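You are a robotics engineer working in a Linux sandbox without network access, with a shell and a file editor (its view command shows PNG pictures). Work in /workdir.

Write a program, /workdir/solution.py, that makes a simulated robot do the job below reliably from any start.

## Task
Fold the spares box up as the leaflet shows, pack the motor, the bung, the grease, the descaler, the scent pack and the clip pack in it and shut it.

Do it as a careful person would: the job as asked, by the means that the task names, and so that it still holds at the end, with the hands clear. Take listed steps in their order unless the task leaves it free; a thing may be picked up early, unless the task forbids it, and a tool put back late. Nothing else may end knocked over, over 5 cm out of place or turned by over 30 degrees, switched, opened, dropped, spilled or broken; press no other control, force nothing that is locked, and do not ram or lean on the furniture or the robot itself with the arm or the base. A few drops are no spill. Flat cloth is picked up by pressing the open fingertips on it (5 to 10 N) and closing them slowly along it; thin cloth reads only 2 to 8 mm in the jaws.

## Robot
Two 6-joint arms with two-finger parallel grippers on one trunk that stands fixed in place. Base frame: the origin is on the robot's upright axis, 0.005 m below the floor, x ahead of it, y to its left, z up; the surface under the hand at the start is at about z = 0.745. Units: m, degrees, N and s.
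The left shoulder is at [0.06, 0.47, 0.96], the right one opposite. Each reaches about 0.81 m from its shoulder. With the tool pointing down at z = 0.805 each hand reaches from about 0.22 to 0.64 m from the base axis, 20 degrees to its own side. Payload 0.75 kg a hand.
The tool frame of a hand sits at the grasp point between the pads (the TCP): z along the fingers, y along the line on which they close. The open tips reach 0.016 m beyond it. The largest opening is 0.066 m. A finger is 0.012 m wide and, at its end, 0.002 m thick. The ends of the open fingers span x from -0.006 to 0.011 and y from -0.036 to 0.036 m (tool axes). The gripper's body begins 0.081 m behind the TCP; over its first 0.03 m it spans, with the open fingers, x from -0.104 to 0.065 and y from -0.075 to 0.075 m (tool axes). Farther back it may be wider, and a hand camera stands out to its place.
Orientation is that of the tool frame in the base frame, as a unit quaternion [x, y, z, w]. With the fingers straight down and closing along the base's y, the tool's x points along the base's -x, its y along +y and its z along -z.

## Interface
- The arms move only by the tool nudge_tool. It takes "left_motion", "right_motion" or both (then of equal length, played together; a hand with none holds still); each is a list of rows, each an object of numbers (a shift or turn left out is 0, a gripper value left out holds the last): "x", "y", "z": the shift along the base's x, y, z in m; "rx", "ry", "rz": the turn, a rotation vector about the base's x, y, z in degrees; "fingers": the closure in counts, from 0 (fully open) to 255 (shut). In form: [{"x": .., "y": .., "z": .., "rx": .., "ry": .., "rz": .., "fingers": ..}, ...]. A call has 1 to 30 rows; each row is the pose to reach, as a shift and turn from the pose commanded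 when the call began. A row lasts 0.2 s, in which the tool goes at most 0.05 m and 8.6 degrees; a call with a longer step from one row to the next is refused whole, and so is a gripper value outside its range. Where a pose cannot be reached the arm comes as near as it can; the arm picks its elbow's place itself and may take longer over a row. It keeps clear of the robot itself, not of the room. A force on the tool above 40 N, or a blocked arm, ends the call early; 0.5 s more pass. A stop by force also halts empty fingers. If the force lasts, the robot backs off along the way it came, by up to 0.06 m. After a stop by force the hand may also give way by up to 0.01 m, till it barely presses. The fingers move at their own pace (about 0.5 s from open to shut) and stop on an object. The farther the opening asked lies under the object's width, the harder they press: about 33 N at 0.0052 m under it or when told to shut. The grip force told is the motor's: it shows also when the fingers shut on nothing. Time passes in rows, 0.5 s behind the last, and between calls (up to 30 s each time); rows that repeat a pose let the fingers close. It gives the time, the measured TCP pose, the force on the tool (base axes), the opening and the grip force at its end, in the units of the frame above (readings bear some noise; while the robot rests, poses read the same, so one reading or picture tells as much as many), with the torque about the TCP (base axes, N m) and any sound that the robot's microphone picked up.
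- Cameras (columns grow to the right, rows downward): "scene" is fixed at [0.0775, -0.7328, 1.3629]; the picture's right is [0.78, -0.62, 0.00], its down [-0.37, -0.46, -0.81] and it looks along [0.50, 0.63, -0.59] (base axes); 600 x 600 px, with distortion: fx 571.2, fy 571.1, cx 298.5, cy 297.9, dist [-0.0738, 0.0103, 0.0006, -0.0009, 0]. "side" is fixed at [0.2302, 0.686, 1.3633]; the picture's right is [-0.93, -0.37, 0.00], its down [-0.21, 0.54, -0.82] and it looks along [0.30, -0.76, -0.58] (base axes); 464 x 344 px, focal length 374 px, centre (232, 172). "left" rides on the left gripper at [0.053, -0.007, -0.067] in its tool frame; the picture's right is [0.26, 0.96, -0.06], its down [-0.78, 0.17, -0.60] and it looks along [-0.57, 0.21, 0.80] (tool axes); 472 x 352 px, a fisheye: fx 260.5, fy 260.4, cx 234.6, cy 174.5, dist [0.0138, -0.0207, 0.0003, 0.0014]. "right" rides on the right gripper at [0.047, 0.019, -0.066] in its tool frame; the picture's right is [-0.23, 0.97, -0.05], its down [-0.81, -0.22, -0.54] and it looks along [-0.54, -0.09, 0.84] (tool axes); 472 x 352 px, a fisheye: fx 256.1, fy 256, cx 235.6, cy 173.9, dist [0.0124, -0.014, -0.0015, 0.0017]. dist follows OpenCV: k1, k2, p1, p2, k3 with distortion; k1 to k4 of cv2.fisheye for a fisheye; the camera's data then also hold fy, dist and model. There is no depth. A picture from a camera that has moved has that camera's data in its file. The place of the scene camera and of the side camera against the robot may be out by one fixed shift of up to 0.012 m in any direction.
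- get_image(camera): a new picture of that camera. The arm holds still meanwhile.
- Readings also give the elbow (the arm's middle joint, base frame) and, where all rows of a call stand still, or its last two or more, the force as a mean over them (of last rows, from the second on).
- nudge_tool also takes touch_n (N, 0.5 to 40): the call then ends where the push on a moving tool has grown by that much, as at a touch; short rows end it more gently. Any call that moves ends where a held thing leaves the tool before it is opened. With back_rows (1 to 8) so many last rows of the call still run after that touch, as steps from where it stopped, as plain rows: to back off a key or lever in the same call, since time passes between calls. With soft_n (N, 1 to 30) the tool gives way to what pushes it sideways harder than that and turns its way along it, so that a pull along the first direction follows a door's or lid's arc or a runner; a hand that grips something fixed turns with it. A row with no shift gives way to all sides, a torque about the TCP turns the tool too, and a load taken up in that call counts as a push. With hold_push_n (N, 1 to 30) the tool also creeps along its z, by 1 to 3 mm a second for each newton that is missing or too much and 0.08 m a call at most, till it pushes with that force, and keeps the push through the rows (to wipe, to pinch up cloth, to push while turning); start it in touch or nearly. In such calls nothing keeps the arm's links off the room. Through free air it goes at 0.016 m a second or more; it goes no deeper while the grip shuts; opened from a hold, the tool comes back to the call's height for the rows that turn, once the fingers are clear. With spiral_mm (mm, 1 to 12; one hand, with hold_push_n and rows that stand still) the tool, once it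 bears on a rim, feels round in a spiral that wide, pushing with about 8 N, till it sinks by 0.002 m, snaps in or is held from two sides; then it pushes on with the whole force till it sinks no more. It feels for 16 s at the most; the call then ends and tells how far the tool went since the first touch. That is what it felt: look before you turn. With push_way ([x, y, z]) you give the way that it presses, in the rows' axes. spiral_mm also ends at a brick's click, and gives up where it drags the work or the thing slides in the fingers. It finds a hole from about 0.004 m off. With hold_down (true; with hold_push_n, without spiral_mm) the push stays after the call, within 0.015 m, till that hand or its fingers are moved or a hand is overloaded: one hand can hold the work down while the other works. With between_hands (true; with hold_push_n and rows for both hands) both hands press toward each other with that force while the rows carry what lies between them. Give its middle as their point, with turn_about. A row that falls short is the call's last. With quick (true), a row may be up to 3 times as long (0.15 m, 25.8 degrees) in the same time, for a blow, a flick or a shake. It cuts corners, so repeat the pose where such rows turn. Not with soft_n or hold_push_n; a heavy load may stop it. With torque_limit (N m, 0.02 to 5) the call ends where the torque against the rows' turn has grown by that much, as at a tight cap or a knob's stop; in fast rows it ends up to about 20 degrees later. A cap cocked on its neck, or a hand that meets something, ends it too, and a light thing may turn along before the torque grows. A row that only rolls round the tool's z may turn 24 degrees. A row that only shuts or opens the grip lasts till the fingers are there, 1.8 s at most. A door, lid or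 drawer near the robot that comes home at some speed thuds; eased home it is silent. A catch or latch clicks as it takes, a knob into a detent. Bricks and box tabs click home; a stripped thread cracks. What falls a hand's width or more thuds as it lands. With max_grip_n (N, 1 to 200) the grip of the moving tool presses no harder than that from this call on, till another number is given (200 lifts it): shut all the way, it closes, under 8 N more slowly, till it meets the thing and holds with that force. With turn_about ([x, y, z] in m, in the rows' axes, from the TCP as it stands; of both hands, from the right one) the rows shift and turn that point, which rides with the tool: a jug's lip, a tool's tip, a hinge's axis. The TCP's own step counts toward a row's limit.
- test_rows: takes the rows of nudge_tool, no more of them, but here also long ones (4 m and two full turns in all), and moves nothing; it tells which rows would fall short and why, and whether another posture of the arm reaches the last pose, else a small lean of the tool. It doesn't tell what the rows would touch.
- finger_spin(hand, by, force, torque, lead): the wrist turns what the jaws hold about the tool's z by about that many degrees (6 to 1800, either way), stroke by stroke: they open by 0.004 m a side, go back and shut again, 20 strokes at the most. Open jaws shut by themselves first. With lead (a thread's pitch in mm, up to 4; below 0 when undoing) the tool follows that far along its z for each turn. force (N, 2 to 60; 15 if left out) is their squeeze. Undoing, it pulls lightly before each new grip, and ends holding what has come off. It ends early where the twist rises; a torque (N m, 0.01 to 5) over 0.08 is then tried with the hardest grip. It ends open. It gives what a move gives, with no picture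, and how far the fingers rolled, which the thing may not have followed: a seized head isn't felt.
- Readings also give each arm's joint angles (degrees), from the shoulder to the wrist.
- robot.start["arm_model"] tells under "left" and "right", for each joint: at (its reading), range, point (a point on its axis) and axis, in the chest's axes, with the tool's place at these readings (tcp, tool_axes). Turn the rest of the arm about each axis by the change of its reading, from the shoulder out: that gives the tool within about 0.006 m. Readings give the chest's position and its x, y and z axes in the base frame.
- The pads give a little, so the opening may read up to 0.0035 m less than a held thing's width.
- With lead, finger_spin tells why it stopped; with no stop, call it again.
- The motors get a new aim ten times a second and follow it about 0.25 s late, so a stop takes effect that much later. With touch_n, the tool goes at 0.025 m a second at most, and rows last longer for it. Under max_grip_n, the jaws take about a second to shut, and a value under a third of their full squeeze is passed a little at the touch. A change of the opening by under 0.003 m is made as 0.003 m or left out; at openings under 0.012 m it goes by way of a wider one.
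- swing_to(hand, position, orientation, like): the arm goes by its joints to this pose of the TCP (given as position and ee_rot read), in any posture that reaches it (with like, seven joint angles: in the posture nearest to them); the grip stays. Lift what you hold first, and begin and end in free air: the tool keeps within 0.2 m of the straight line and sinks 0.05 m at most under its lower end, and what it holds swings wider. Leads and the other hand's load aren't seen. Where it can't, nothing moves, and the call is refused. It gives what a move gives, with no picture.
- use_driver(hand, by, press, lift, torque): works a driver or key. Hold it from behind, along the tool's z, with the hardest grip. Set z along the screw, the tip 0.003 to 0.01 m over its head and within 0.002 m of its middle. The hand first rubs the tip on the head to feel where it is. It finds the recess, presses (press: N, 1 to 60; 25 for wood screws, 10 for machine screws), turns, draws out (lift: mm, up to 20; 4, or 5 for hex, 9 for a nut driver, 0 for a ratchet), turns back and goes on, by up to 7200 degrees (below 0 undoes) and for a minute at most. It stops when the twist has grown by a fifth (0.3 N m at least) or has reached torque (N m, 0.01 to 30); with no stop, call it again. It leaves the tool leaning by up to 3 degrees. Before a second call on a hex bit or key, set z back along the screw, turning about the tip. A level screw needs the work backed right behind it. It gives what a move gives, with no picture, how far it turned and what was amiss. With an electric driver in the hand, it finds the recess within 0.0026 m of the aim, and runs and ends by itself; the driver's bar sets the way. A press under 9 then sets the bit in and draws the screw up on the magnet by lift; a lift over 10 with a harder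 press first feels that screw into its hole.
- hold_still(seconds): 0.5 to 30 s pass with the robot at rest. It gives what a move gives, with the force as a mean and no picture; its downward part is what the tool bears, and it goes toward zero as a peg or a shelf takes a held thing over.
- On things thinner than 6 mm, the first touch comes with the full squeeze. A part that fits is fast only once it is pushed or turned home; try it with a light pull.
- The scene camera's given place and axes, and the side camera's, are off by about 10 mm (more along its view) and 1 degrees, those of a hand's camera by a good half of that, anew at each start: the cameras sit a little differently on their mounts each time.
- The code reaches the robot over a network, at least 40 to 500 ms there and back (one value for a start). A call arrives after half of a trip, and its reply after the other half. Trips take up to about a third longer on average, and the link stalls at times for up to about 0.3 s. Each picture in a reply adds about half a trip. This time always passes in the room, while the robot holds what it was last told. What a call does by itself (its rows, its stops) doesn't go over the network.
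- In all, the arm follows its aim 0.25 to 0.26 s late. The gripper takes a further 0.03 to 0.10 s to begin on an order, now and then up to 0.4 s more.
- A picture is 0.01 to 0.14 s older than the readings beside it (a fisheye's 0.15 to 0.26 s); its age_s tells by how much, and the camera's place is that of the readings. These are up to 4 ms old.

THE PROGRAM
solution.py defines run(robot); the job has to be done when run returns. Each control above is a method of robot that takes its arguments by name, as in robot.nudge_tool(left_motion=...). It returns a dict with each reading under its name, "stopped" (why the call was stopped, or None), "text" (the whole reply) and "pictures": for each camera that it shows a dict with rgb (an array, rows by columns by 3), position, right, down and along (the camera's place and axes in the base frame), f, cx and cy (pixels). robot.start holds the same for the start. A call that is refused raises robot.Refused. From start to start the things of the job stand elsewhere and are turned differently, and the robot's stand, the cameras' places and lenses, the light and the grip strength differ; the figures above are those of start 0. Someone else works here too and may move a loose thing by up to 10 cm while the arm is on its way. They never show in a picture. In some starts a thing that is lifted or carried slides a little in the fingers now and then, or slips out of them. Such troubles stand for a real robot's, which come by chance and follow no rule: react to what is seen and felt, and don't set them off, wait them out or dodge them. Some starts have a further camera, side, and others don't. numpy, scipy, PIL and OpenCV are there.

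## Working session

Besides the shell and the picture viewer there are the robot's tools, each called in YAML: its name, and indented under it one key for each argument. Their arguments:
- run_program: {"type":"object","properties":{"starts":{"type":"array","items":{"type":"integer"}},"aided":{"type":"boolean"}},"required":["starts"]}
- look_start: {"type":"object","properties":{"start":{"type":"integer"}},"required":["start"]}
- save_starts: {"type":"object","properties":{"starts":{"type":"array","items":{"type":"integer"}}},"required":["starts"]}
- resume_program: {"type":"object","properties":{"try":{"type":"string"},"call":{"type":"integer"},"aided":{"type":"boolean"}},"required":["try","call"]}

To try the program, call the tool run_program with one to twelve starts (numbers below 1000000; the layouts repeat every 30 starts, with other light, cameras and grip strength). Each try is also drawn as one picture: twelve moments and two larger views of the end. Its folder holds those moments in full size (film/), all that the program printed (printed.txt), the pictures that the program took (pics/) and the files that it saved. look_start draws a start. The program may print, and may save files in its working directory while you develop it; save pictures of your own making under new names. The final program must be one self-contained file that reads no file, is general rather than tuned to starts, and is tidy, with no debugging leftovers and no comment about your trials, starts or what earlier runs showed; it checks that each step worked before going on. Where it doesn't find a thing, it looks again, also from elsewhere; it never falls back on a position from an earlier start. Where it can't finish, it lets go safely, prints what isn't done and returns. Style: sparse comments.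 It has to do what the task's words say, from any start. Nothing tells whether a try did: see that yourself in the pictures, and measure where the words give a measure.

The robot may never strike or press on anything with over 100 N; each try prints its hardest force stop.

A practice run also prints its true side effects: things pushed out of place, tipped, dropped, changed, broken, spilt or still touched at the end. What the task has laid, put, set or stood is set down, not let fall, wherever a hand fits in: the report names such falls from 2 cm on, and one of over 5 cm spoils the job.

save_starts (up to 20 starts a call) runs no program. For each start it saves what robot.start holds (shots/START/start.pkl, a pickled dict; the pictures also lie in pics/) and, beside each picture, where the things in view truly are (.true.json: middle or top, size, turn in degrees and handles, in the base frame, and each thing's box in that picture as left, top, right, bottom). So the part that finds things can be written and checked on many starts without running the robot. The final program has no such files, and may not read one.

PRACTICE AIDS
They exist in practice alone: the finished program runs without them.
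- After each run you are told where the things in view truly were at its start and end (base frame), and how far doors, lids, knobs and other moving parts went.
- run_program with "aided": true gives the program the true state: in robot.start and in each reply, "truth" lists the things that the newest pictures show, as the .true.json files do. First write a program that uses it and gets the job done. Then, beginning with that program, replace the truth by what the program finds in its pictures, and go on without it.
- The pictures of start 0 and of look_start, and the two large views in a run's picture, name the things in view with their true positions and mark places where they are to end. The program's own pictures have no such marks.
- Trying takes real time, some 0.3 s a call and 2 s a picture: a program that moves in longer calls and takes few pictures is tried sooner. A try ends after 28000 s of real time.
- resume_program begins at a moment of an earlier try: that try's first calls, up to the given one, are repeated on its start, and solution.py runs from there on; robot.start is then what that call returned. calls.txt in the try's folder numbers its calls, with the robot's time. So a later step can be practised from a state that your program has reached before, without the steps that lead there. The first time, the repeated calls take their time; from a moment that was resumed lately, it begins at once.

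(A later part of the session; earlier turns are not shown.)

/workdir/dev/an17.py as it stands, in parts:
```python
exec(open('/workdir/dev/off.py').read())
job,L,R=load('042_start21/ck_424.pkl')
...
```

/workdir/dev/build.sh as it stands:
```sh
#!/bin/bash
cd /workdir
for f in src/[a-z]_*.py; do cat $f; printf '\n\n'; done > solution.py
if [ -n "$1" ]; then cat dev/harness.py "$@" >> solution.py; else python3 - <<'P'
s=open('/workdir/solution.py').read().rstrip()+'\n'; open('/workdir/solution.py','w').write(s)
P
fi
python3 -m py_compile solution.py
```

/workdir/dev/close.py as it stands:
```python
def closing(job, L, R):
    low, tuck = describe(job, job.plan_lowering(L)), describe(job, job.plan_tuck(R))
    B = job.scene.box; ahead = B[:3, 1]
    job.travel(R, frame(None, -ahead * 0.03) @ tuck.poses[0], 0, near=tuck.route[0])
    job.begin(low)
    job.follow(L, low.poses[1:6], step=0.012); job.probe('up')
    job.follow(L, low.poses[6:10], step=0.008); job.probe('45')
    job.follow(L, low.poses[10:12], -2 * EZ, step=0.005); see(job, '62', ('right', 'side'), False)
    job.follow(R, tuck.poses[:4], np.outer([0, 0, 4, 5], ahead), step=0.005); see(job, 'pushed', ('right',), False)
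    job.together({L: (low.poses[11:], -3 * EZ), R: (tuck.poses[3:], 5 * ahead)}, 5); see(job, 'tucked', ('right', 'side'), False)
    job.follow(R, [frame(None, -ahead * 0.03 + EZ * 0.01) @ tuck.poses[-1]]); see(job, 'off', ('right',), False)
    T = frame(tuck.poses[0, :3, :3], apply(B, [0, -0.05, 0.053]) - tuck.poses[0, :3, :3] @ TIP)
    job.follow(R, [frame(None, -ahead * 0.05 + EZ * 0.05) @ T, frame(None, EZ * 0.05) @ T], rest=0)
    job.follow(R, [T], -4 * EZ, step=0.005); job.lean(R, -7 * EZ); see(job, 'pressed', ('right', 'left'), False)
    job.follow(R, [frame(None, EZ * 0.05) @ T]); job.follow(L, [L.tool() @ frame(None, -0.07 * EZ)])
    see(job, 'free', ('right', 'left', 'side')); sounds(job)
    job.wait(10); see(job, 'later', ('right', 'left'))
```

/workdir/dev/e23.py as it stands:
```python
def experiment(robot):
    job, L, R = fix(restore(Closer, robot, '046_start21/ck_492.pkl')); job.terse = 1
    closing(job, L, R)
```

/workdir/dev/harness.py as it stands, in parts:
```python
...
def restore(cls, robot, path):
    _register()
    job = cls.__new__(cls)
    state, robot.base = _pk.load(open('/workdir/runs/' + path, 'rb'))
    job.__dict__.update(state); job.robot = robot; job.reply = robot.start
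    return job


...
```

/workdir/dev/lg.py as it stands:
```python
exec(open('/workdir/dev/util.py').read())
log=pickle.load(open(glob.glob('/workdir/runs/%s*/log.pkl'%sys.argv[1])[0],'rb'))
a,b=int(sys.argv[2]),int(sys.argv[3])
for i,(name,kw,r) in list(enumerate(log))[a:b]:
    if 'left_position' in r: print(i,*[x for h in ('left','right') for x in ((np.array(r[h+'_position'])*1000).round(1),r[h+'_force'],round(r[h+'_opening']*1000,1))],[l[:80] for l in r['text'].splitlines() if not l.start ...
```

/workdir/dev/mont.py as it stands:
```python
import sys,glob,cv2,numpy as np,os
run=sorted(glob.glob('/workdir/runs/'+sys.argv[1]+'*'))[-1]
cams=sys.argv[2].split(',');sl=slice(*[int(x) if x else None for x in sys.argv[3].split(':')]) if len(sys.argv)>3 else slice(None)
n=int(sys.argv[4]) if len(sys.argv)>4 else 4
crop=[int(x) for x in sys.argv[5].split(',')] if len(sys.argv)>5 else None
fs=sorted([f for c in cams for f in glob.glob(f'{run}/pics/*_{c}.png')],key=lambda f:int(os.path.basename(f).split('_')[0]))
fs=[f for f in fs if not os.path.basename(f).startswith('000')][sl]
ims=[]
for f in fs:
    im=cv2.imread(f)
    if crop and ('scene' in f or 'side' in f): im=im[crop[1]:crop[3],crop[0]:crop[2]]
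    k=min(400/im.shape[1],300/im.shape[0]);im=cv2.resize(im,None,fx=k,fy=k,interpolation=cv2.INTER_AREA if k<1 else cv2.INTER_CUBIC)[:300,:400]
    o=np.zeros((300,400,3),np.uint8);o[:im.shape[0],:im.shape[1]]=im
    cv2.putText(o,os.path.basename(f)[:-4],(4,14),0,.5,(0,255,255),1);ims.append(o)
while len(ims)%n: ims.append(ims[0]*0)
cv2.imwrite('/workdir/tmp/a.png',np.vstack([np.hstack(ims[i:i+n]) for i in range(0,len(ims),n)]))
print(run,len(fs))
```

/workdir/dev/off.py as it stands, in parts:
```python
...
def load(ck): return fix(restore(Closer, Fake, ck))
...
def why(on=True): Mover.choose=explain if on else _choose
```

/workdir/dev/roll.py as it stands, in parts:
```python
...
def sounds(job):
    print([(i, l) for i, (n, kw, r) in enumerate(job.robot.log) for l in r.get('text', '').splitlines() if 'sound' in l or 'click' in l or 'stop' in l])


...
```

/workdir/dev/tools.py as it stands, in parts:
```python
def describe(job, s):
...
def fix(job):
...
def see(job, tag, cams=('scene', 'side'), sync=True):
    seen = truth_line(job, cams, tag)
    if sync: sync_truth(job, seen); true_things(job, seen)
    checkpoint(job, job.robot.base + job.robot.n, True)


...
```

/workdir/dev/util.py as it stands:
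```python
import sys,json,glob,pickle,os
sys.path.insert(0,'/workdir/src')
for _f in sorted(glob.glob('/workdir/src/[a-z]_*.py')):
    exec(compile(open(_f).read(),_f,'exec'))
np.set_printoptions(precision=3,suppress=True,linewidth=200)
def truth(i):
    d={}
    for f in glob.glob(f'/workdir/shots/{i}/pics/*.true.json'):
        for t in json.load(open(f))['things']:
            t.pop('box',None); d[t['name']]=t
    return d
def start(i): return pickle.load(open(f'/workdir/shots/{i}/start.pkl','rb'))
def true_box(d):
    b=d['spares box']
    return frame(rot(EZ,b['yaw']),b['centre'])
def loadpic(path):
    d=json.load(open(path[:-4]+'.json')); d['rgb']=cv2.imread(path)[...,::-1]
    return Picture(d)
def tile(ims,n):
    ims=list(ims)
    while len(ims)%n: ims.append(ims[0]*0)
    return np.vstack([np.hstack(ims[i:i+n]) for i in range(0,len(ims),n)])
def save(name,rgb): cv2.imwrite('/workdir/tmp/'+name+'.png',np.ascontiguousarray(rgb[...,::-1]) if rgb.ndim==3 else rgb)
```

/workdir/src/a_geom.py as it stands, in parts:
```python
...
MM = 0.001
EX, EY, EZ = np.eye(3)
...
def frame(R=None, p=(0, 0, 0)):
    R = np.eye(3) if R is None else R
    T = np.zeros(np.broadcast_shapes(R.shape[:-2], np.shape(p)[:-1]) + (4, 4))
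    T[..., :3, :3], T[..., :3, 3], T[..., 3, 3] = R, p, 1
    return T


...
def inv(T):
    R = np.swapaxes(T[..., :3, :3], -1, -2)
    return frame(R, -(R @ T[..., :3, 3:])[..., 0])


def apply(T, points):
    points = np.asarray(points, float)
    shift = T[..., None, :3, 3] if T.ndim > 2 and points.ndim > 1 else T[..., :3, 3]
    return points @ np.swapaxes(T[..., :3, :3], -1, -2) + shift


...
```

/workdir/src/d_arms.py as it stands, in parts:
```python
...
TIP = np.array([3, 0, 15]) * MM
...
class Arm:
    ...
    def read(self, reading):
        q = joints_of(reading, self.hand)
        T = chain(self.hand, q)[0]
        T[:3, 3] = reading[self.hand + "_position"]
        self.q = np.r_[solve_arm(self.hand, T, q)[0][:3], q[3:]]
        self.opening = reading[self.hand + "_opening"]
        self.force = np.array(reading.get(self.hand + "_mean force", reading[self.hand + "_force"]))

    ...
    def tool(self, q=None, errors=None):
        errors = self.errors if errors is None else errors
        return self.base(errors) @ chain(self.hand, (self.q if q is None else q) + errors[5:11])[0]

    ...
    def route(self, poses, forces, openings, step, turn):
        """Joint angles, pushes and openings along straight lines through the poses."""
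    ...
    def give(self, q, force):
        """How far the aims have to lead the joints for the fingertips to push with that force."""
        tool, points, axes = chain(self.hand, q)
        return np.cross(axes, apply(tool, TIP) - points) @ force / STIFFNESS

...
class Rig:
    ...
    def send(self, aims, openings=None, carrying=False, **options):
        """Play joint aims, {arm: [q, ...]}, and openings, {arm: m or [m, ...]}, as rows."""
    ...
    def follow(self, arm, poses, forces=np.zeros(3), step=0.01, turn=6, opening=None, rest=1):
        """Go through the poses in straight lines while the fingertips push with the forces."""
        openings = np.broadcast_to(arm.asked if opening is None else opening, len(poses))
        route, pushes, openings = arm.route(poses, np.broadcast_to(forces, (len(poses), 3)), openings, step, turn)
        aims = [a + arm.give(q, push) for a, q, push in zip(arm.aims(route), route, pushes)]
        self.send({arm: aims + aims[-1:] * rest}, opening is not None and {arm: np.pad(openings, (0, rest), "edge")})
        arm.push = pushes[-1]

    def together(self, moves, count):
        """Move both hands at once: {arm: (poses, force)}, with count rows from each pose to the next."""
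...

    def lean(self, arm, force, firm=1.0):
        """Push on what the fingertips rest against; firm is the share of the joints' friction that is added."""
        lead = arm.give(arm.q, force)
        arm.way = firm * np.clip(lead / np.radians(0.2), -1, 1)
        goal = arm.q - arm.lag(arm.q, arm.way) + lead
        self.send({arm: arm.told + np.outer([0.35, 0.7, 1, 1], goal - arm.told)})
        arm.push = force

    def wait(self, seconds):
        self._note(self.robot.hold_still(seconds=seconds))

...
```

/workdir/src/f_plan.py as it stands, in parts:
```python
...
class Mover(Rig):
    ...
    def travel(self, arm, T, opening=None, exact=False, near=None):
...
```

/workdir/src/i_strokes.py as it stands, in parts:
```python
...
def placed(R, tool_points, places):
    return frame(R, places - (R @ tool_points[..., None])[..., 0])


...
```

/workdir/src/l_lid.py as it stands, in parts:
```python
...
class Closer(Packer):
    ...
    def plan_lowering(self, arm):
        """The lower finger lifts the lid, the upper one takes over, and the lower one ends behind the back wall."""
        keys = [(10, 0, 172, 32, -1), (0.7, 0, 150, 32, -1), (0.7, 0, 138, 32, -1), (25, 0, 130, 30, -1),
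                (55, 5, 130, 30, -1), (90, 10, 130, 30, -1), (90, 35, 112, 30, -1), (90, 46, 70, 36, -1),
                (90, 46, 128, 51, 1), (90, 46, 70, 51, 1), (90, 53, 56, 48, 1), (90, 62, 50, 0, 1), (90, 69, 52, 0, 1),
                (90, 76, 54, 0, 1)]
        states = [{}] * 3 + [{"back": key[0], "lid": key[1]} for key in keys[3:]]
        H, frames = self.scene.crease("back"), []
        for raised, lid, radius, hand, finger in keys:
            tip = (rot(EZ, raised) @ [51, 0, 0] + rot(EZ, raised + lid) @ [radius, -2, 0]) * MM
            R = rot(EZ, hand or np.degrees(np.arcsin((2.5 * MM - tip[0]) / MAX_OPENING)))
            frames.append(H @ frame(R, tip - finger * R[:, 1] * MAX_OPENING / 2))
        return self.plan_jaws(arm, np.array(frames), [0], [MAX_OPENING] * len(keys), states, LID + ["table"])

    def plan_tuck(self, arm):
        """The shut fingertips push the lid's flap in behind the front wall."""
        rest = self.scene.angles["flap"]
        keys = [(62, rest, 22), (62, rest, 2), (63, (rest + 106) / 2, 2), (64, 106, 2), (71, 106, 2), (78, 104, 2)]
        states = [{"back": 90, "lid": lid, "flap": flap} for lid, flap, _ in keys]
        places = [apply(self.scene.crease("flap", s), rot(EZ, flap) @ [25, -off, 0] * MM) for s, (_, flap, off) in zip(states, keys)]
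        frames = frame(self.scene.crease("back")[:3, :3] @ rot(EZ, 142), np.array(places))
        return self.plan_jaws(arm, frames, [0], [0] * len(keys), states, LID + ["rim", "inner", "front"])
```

View /workdir/tmp/a.png

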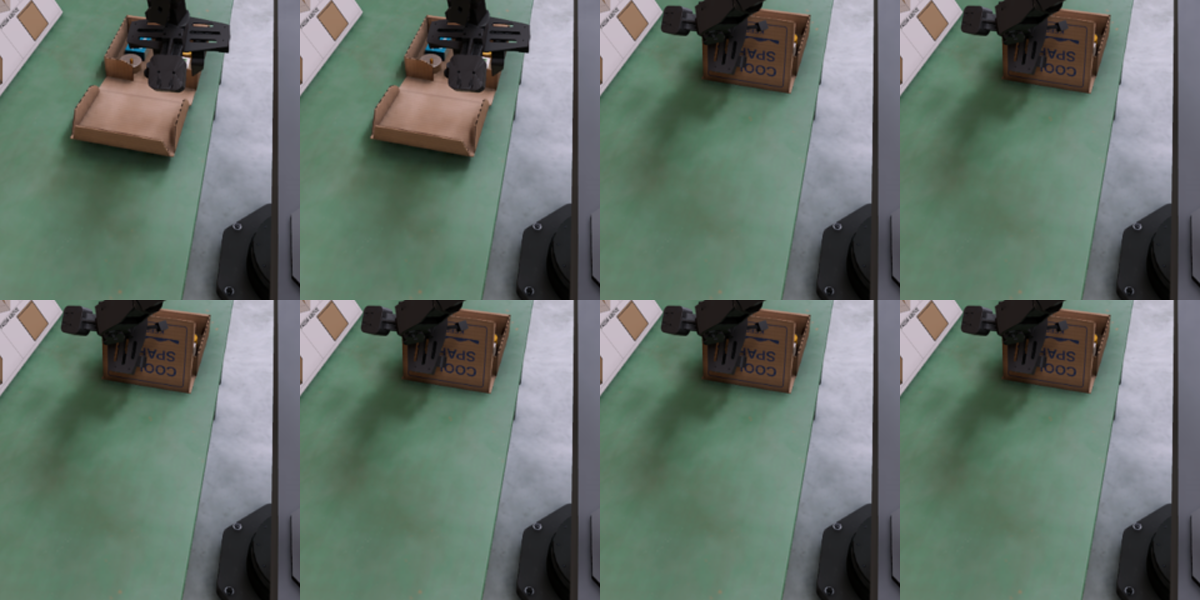

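View /workdir/tmp/b.png

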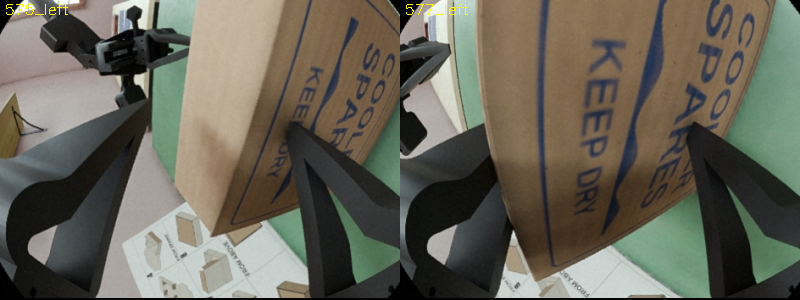

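```bash
cd /workdir; python3 - <<'P'
s=open('src/l_lid.py').read()
a=s.index('                (55, 5, 130, 30, -1)'); b=s.index('        states = [{}] * 3')
s=s[:a]+'''                (55, 5, 130, 25, -1), (90, 14, 130, 4, -1), (90, 14, 68, 4, -1), (90, 14, 64, 14, -1), (90, 14, 124, 25, 1),
                (90, 16, 50, 42, 1), (90, 40, 50, 44, 1), (90, 62, 51, 0, 1), (90, 69, 52, 0, 1), (90, 76, 53, 0, 1)]
'''+s[b:]
open('src/l_lid.py','w').write(s)
s=open('dev/close.py').read()
s=s.replace("""    job.travel(R, frame(None, -ahead * 0.03) @ tuck.poses[0], 0, near=tuck.route[0])
""","""    stop = placed(tuck.poses[0, :3, :3], tuck.tip, apply(B, [0, -0.086, 0.035]))
    job.travel(R, frame(None, -ahead * 0.03) @ stop, 0, near=tuck.route[0]); job.follow(R, [stop])
""").replace("    job.follow(R, tuck.poses[:4]","    job.follow(R, [frame(None, -ahead * 0.03) @ stop, frame(None, -ahead * 0.02) @ tuck.poses[0]], rest=0)\n    job.follow(R, tuck.poses[:4]")
s=s.replace("job.probe('45')","job.probe('slid')").replace("low.poses[10:12], -2 * EZ","low.poses[10:12], -2 * EZ - 2 * ahead").replace("L: (low.poses[11:], -3 * EZ)","L: (low.poses[11:], -3 * EZ - 5 * ahead)")
open('dev/close.py','w').write(s)
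exec(open('/workdir/dev/off.py').read())
job,L,R=load('046_start21/ck_492.pkl'); why(); describe(job,job.plan_lowering(L))
P
dev/build.sh dev/tools.py dev/roll.py dev/close.py dev/e23.py
```

```text
  why (np.int64(16), np.float64(-0.29625289892227685)) merit -0.0 posture [1.9 1.6 1.6 2.2 2.7 2.  1.6 1.8 2.1 1.9 1.8 1.6 1.6 1.6] [-25.  43.  97. -93.  81.  52.]
   plan left hold az -107 tilt 37 roll -103 open 66 score -0.30 [-0.  57.4 46.4] [-36.  42.  85. -44.  54.   3.] [0. 0.]
```

resume_program:
  try: "046_start21"
  call: 492
  aided: true

```text
start 21: the program ran to its end; ended at 1366 s after 33 calls; force stops 0; side effects: spares lid is still touched; picture: runs/049_start21/film.png
truly, at the start (base frame, m): spares box middle [0.398, 0.012, 0.747], turned -2.0 degrees; motor middle [0.555, 0.48, 0.76], turned 17.0 degrees; spares box inside top [0.398, 0.013, 0.748], turned -2.0 degrees; bung middle [0.4, 0.423, 0.756], turned 64.0 degrees; grease middle [0.532, -0.232, 0.756], turned 166.0 degrees; descaler middle [0.581, 0.314, 0.757], turned 69.0 degrees; scent pack middle [0.711, -0.208, 0.758], turned 161.0 degrees; clip pack middle [0.424, -0.312, 0.754], turned -153.0 degrees; spares box wall top middle [0.392, -0.124, 0.747], turned to -0.0 degrees (shut 90.0, open 0.0); spares box front wall middle [0.393, -0.096, 0.747], turned to -0.0 degrees (shut 90.0, open 0.0); spares box left front ear middle [0.277, -0.091, 0.747], turned to -0.0 degrees (shut 90.0, open 0.0); spares box inner wall middle [0.391, -0.153, 0.747], turned to -0.0 degrees (shut 90.0, open 0.0); spares box left side middle [0.28, 0.016, 0.747], turned to -0.0 degrees (shut 90.0, open 0.0); spares box left back ear middle [0.285, 0.123, 0.747], turned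 to 0.0 degrees (shut 90.0, open 0.0); spares box left lid wing middle [0.299, 0.228, 0.747], turned to 0.0 degrees (shut 90.0, open 0.0); spares box right front ear middle [0.51, -0.1, 0.747], turned to -0.0 degrees (shut 90.0, open 0.0)
truly, at the end (base frame, m): spares box middle [0.398, 0.002, 0.747], turned -1.0 degrees; spares box lid flap middle [0.397, -0.069, 0.834], turned to 78.9 degrees (shut 90.0, open 0.0); spares box lid middle [0.398, 0.014, 0.825], turned to 71.4 degrees (shut 90.0, open 0.0); spares box wall top middle [0.396, -0.076, 0.798], turned to 90.8 degrees (shut 90.0, open 0.0); spares box inner wall middle [0.397, -0.073, 0.773], turned to 88.4 degrees (shut 90.0, open 0.0); spares box front wall middle [0.396, -0.08, 0.772], turned to 89.4 degrees (shut 90.0, open 0.0); spares box back wall middle [0.4, 0.085, 0.772], turned to 87.8 degrees (shut 90.0, open 0.0); spares box right lid wing middle [0.485, 0.002, 0.808], turned to 91.5 degrees (shut 90.0, open 0.0); spares box left front ear middle [0.334, -0.075, 0.773], turned to 89.6 degrees (shut 90.0, open 0.0); spares box left lid wing middle [0.313, 0.006, 0.808], turned to 94.6 degrees (shut 90.0, open 0.0); spares box right side middle [0.49, 0.0, 0.772], turned to 89.2 degrees (shut 90.0, open 0.0); spares box left back ear middle [0.336, 0.082, 0.773], turned to 89.5 degrees (shut 90.0, open 0.0); spares box left side middle [0.306, 0.004, 0.772], turned to 89.2 degrees (shut 90.0, open 0.0); box leaflet middle [0.782, 0.076, 0.878], turned -92.0 degrees
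truly, parts that move: spares box wall top turns from 90 (shut) to 0 (open) degrees: -0 at the start, -0 to 90.8 on the way, 90.8 at the end; spares box front wall turns from 90 (shut) to 0 (open) degrees: -0 at the start, -0 to 89.5 on the way, 89.4 at the end; spares box left front ear turns from 90 (shut) to 0 (open) degrees: -0 at the start, -0 to 89.6 on the way, 89.6 at the end; spares box inner wall turns from 90 (shut) to 0 (open) degrees: -0 at the start, -0 to 90.8 on the way, 88.4 at the end; spares box left side turns from 90 (shut) to 0 (open) degrees: -0 at the start, -0 to 89.2 on the way, 89.2 at the end; spares box left back ear turns from 90 (shut) to 0 (open) degrees: 0 at the start, 0 to 91.3 on the way, 89.5 at the end; spares box left lid wing turns from 90 (shut) to 0 (open) degrees: 0 at the start, 0 to 94.8 on the way, 94.6 at the end; spares box right front ear turns from 90 (shut) to 0 (open) degrees: -0 at the start, -0 to -0 on the way, -0 at the end
   plan left hold az -107 tilt 37 roll -103 open 66 score -0.30 [-0.  57.4 46.4] [-36.  42.  85. -44.  54.   3.] [0. 0.]
   plan right hold az 103 tilt 53 roll 98 open 0 score -0.21 [  0.  -68.9  57.7] [ 33.  40.  96.  77.  48. -26.] [0. 0.]
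  up 66 #499 box (([-0.4,5.6,1.4]),1,0) LLwing=95 lid=12 Lflap=69 RLwing=92
  slid 66 #501 box (([-0.4,5.6,1.4]),1,0) Bwall=90 lid=9 RLwing=92
62 #504 box (([-2.4,5.6,1.4]),2,0) Bwall=90 lid=60 Lflap=69
pushed #507 box (([-5.4,1.6,1.4]),3,0) Bwall=90 lid=60 Lflap=132
tucked #510 box (([-7.4,-3.4,1.4]),2,0) Bwall=90 lid=73 Lflap=134
off #512 box (([-9.4,-4.4,1.4]),2,0) Bwall=90 LLwing=95 lid=74 Lflap=95 RLwing=92
pressed #517 box (([-9.4,-4.4,1.4]),2,0) Bwall=86 lid=78 Lflap=90 RLwing=92
free #522 box (([-12.4,-7.4,1.4]),2,0) Bwall=88 LLwing=95 lid=71 Lflap=79 RLwing=92
[]
later #525 box (([-0.4,5.6,1.4]),1,0) Bwall=88 LLwing=95 lid=71 Lflap=79 RLwing=92
real time 111
```

```bash
cd /workdir; python3 dev/mont.py 049 right : 3; python3 - <<'P'
exec(open('/workdir/dev/off.py').read())
job,L,R=load('046_start21/ck_492.pkl'); low=job.plan_lowering(L); tuck=job.plan_tuck(R); B=job.scene.box
print([apply(inv(B)@T,tuck.tip)/MM for T in tuck.poses[[1,3,5]]]); tl=lambda T:[apply(inv(B)@T,[3*MM,s*.033,16*MM])/MM for s in (-1,1)]
print(tl(low.poses[11]),tl(low.poses[13]))
for c in (504,507,510,512,517):
    job,L,R=load('049_start21/ck_%d.pkl'%c); print(c,apply(inv(B)@R.tool(),tuck.tip)/MM,tl(L.tool()))
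P
```

```text
/workdir/runs/049_start21 7
[array([  0. , -73.4, 107.8]), array([  0. , -62. ,  93.7]), array([  0. , -68.9,  57.7])]
[array([-4.6, 38.1, 77.3]), array([-4.6, 84.7, 30.5])] [array([-4.6, 31.1, 66.4]), array([-4.6, 84.6, 27.7])]
504 [ -1.  -85.1  34.2] [array([ 0.2, 41.7, 75.7]), array([-0.1, 88.3, 29. ])]
507 [ -9.7 -52.7  95.9] [array([-4.2, 37.8, 76. ]), array([-4.2, 84.4, 29.3])]
510 [-13.5 -58.3  58.3] [array([-7.1, 23.7, 68.4]), array([-6.7, 76.8, 29.2])]
512 [ -1.1 -98.7  67.2] [array([-10. ,  20.5,  68.1]), array([-9. , 73.8, 29.1])]
517 [ 10.3 -35.1  87.7] [array([-9.7, 21.9, 67.9]), array([-8.7, 75.1, 29. ])]
```

View /workdir/tmp/a.png

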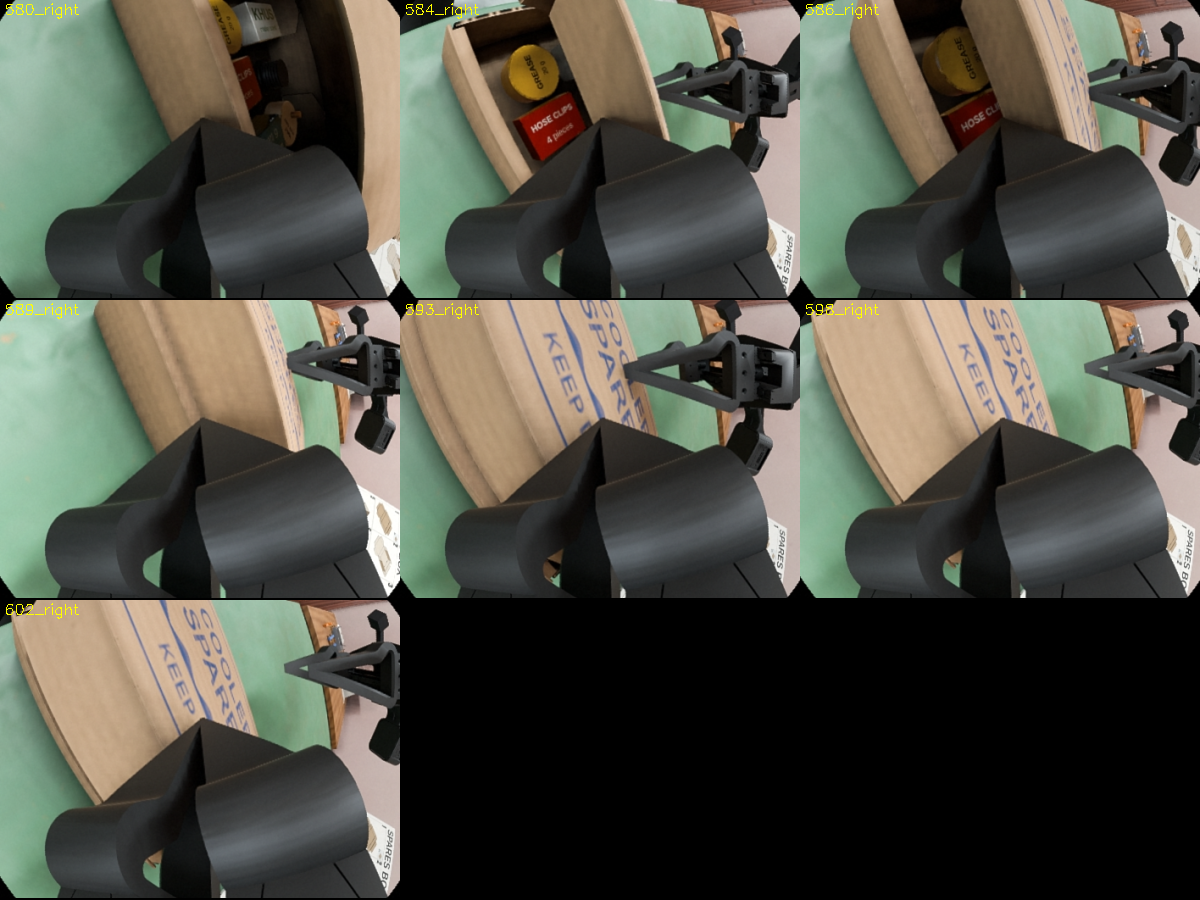

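```bash
cd /workdir; python3 - <<'P'
s=open('src/d_arms.py').read()
s=s.replace('''    def lean(self''','''    def reach(self, arm, T, way, most, within=1.2 * MM, tip=TIP, tries=4):
        """Adjust the push along a way until the fingertips are at their place; gives what they stay short by."""
        for _ in range(tries + 1):
            short = (apply(T, tip) - apply(arm.tool(), tip)) @ way
            softness = (apply(arm.tool(arm.q + arm.give(arm.q, way)), TIP) - apply(arm.tool(), TIP)) @ way
            more = np.clip(np.clip(short / softness, -4, 4), -2 - arm.push @ way, most - arm.push @ way)
            if abs(short) < within or abs(more) < 0.1 or _ == tries:
                return short
            goal = arm.told + arm.give(arm.q, more * way)
            self.send({arm: [(arm.told + goal) / 2, goal, goal]})
            arm.push = arm.push + more * way

    def lean(self''')
open('src/d_arms.py','w').write(s)
s=open('src/l_lid.py').read()
s=s.replace("(90, 62, 51, 0, 1), (90, 69, 52, 0, 1), (90, 76, 53, 0, 1)","(90, 66, 52, 0, 1), (90, 73, 53, 0, 1), (90, 81, 54, 0, 1)")
s=s.replace("[(62, rest, 22), (62, rest, 2), (63, (rest + 106) / 2, 2), (64, 106, 2), (71, 106, 2), (78, 104, 2)]","[(66, rest, 22), (66, rest, 2), (66, (rest + 108) / 2, 2), (66, 108, 2), (72, 108, 2), (78, 106, 2)]").replace("[25, -off, 0]","[24, -off, 0]")
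open('src/l_lid.py','w').write(s)
P
cat > dev/e24.py <<'P'
def experiment(robot):
    job, L, R = fix(restore(Closer, robot, '046_start21/ck_492.pkl'))
    low, tuck = job.plan_lowering(L), job.plan_tuck(R)
    job, L, R = fix(restore(Closer, robot, '049_start21/ck_501.pkl')); job.terse = 1
    B = job.scene.box; ahead = B[:3, 1]; stop = R.tool()
    tl = lambda: str([apply(inv(B) @ R.tool(), tuck.tip) / MM, apply(inv(B) @ L.tool(), [3 * MM, -.033, 16 * MM]) / MM, R.push, L.push]).replace('array', '')
    job.follow(L, low.poses[10:12], -2 * EZ - 1 * ahead, step=0.005); job.reach(L, low.poses[11], -EZ, 6, 0.7 * MM); see(job, '66' + tl(), ('right',), False)
    job.follow(R, [frame(None, -ahead * 0.035) @ stop, frame(None, -ahead * 0.02) @ tuck.poses[0]], rest=0)
    job.follow(R, tuck.poses[:4], np.outer([0, 0, 2, 2.5], ahead), step=0.005); job.reach(R, tuck.poses[3], ahead, 7); see(job, 'pushed' + tl(), ('right',), False)
    job.together({L: (low.poses[11:], -5 * EZ - 2.5 * ahead), R: (tuck.poses[3:], R.push)}, 5); see(job, 'down' + tl(), ('right',), False)
    job.reach(L, low.poses[-1], -EZ, 12, 0.7 * MM); see(job, 'tucked' + tl(), ('right',), False)
    job.follow(R, [frame(None, -ahead * 0.03 + EZ * 0.01) @ tuck.poses[-1]]); see(job, 'off', ('right',), False)
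    T = frame(tuck.poses[0, :3, :3], apply(B, [0, -0.055, 0.053]) - tuck.poses[0, :3, :3] @ TIP)
    job.follow(R, [frame(None, -ahead * 0.05 + EZ * 0.045) @ T, frame(None, EZ * 0.045) @ T], rest=0)
    job.follow(R, [T], -3 * EZ, step=0.005); job.reach(R, T, -EZ, 9); see(job, 'pressed' + tl(), ('right',), False)
    job.follow(R, [frame(None, EZ * 0.06 - ahead * 0.05) @ T]); see(job, 'right off', ('right',), False)
    job.follow(L, [L.tool() @ frame(None, -0.07 * EZ)])
    see(job, 'free', ('right', 'left', 'side')); sounds(job)
    job.wait(10); see(job, 'later', ('right',))
P
dev/build.sh dev/tools.py dev/roll.py dev/e24.py
```

```text
(no output)
```

resume_program:
  try: "049_start21"
  call: 501
  aided: true

```text
start 21: the program ran to its end; ended at 1333 s after 6 calls; force stops 0; side effects: spares lid is still touched; picture: runs/050_start21/film.png
truly, at the start (base frame, m): spares box middle [0.398, 0.012, 0.747], turned -2.0 degrees; motor middle [0.555, 0.48, 0.76], turned 17.0 degrees; spares box inside top [0.398, 0.013, 0.748], turned -2.0 degrees; bung middle [0.4, 0.423, 0.756], turned 64.0 degrees; grease middle [0.532, -0.232, 0.756], turned 166.0 degrees; descaler middle [0.581, 0.314, 0.757], turned 69.0 degrees; scent pack middle [0.711, -0.208, 0.758], turned 161.0 degrees; clip pack middle [0.424, -0.312, 0.754], turned -153.0 degrees; spares box wall top middle [0.392, -0.124, 0.747], turned to -0.0 degrees (shut 90.0, open 0.0); spares box front wall middle [0.393, -0.096, 0.747], turned to -0.0 degrees (shut 90.0, open 0.0); spares box left front ear middle [0.277, -0.091, 0.747], turned to -0.0 degrees (shut 90.0, open 0.0); spares box inner wall middle [0.391, -0.153, 0.747], turned to -0.0 degrees (shut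 90.0, open 0.0); spares box left side middle [0.28, 0.016, 0.747], turned to -0.0 degrees (shut 90.0, open 0.0); spares box left back ear middle [0.285, 0.123, 0.747], turned to 0.0 degrees (shut 90.0, open 0.0); spares box left lid wing middle [0.299, 0.228, 0.747], turned to 0.0 degrees (shut 90.0, open 0.0); spares box right front ear middle [0.51, -0.1, 0.747], turned to -0.0 degrees (shut 90.0, open 0.0)
truly, at the end (base frame, m): spares box middle [0.41, 0.015, 0.747], turned -2.0 degrees; motor middle [0.463, 0.053, 0.763], turned 28.0 degrees; spares box inside top [0.41, 0.017, 0.748], turned -2.0 degrees; bung middle [0.413, 0.063, 0.759], turned 179.0 degrees; grease middle [0.357, -0.008, 0.759], turned 179.0 degrees; descaler middle [0.459, -0.008, 0.76], turned -92.0 degrees; scent pack middle [0.36, 0.055, 0.761], turned 88.0 degrees; clip pack middle [0.402, -0.009, 0.757], turned 89.0 degrees; spares box back wall middle [0.413, 0.096, 0.772], turned to 90.5 degrees (shut 90.0, open 0.0); spares box lid flap middle [0.408, -0.058, 0.846], turned to 69.1 degrees (shut 90.0, open 0.0); spares box lid middle [0.41, 0.026, 0.829], turned to 65.2 degrees (shut 90.0, open 0.0); spares box right back ear middle [0.476, 0.091, 0.773], turned to 90.1 degrees (shut 90.0, open 0.0); spares box wall top middle [0.407, -0.064, 0.798], turned to 88.4 degrees (shut 90.0, open 0.0); spares box left back ear middle [0.349, 0.095, 0.773], turned to 91.3 degrees (shut 90.0, open 0.0); spares box front wall middle [0.407, -0.067, 0.772], turned to 89.4 degrees (shut 90.0, open 0.0); spares box inner wall middle [0.408, -0.06, 0.773], turned to 90.8 degrees (shut 90.0, open 0.0)
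truly, parts that move: spares box wall top turns from 90 (shut) to 0 (open) degrees: -0 at the start, -0 to 88.4 on the way, 88.4 at the end; spares box front wall turns from 90 (shut) to 0 (open) degrees: -0 at the start, -0 to 89.5 on the way, 89.4 at the end; spares box left front ear turns from 90 (shut) to 0 (open) degrees: -0 at the start, -0 to -0 on the way, -0 at the end; spares box inner wall turns from 90 (shut) to 0 (open) degrees: -0 at the start, -0 to 90.8 on the way, 90.8 at the end; spares box left side turns from 90 (shut) to 0 (open) degrees: -0 at the start, -0 to 89.2 on the way, 89.2 at the end; spares box left back ear turns from 90 (shut) to 0 (open) degrees: 0 at the start, 0 to 91.3 on the way, 91.3 at the end; spares box left lid wing turns from 90 (shut) to 0 (open) degrees: 0 at the start, 0 to 94.8 on the way, 94.8 at the end; spares box right front ear turns from 90 (shut) to 0 (open) degrees: -0 at the start, -0 to -0 on the way, -0 at the end
66[([ -1. , -84.8,  34.5]), ([ 1.2, 38.6, 72.7]), ([0., 0., 0.]), ([-0., -1.,  2.])] #506 box (([-0.4,5.6,1.4]),1,0) Bwall=90 lid=65 Lflap=69
Traceback (most recent call last):
  File "solution.py", line 1448, in run
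    experiment(r)
    ~~~~~~~~~~^^^
  File "solution.py", line 1629, in experiment
    job.follow(R, [frame(None, -ahead * 0.035) @ stop, frame(None, -ahead * 0.02) @ tuck.poses[0]], rest=0)
    ~~~~~~~~~~^^^^^^^^^^^^^^^^^^^^^^^^^^^^^^^^^^^^^^^^^^^^^^^^^^^^^^^^^^^^^^^^^^^^^^^^^^^^^^^^^^^^^^^^^^^^^
  File "solution.py", line 483, in follow
    self.send({arm: aims + aims[-1:] * rest}, opening is not None and {arm: np.pad(openings, (0, rest), "edge")})
    ~~~~~~~~~^^^^^^^^^^^^^^^^^^^^^^^^^^^^^^^^^^^^^^^^^^^^^^^^^^^^^^^^^^^^^^^^^^^^^^^^^^^^^^^^^^^^^^^^^^^^^^^^^^^^
  File "solution.py", line 475, in send
    raise Trouble(why)
devstate.Trouble: a move fell short

real time 25
```

```bash
cd /workdir && wc -l src/*.py dev/*.py | tail -80 && python3 dev/lg.py 050 0 8
```

```text
   131 src/a_geom.py
    75 src/b_kin.py
    85 src/c_box.py
   251 src/d_arms.py
   129 src/e_blank.py
   208 src/f_plan.py
    70 src/g_survey.py
   251 src/i_strokes.py
    75 src/k_pack.py
   117 src/l_lid.py
    27 dev/an1.py
    10 dev/an10.py
     9 dev/an11.py
    15 dev/an12.py
    19 dev/an13.py
    19 dev/an14.py
    11 dev/an15.py
    14 dev/an16.py
    17 dev/an17.py
    20 dev/an2.py
    31 dev/an3.py
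    24 dev/an4.py
    26 dev/an5.py
    38 dev/an6.py
    29 dev/an7.py
    17 dev/an8.py
    19 dev/an9.py
    19 dev/close.py
    26 dev/dry.py
    26 dev/e1.py
    33 dev/e10.py
    13 dev/e11.py
    33 dev/e12.py
     9 dev/e13.py
    32 dev/e14.py
     6 dev/e15.py
    15 dev/e16.py
    25 dev/e17.py
    16 dev/e18.py
    19 dev/e19.py
    21 dev/e2.py
    17 dev/e20.py
    17 dev/e21.py
    15 dev/e22.py
     3 dev/e23.py
    19 dev/e24.py
     9 dev/e3.py
    17 dev/e4.py
    17 dev/e5.py
    30 dev/e6.py
    39 dev/e7.py
    19 dev/e8.py
    29 dev/e9.py
     7 dev/film.py
    27 dev/fit0.py
    93 dev/harness.py
    15 dev/lead.py
     5 dev/lg.py
    12 dev/lid.py
    17 dev/mont.py
    20 dev/off.py
     9 dev/reach.py
     9 dev/rect.py
    71 dev/roll.py
    45 dev/tools.py
    14 dev/top.py
    16 dev/top2.py
    23 dev/util.py
  2644 total
0 [411.6 122.8 825.1] [-5.1, 4.2, 2.4] 65.5 [411.  -84.1 793.1] [-4.5, -4.9, 3.4] 0.0 ['taken']
1 [412.8  88.5 802. ] [-1.1, 4.8, 3.6] 65.5 [411.  -84.2 792.8] [-5.0, -4.2, 2.6] 0.0 
2 [412.6  88.2 801.9] [-2.7, 3.7, 1.4] 65.5 [411.  -84.2 792.8] [-5.7, -5.1, 2.7] 0.0 
3 [411.7  88.1 802.3] [-1.3, 3.8, 1.5] 65.5 [411.  -84.2 792.8] [-4.4, -4.4, 3.6] 0.0 
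4 [411.3  87.8 802.4] [-2.9, 3.2, 1.2] 65.5 [411.  -84.2 792.8] [-5.7, -5.2, 3.2] 0.0 
6 [411.1  87.2 802.7] [-2.9, 3.8, 0.7] 65.5 [ 403.5 -115.2  854.5] [4.4, 3.3, -4.1] 0.0 
```

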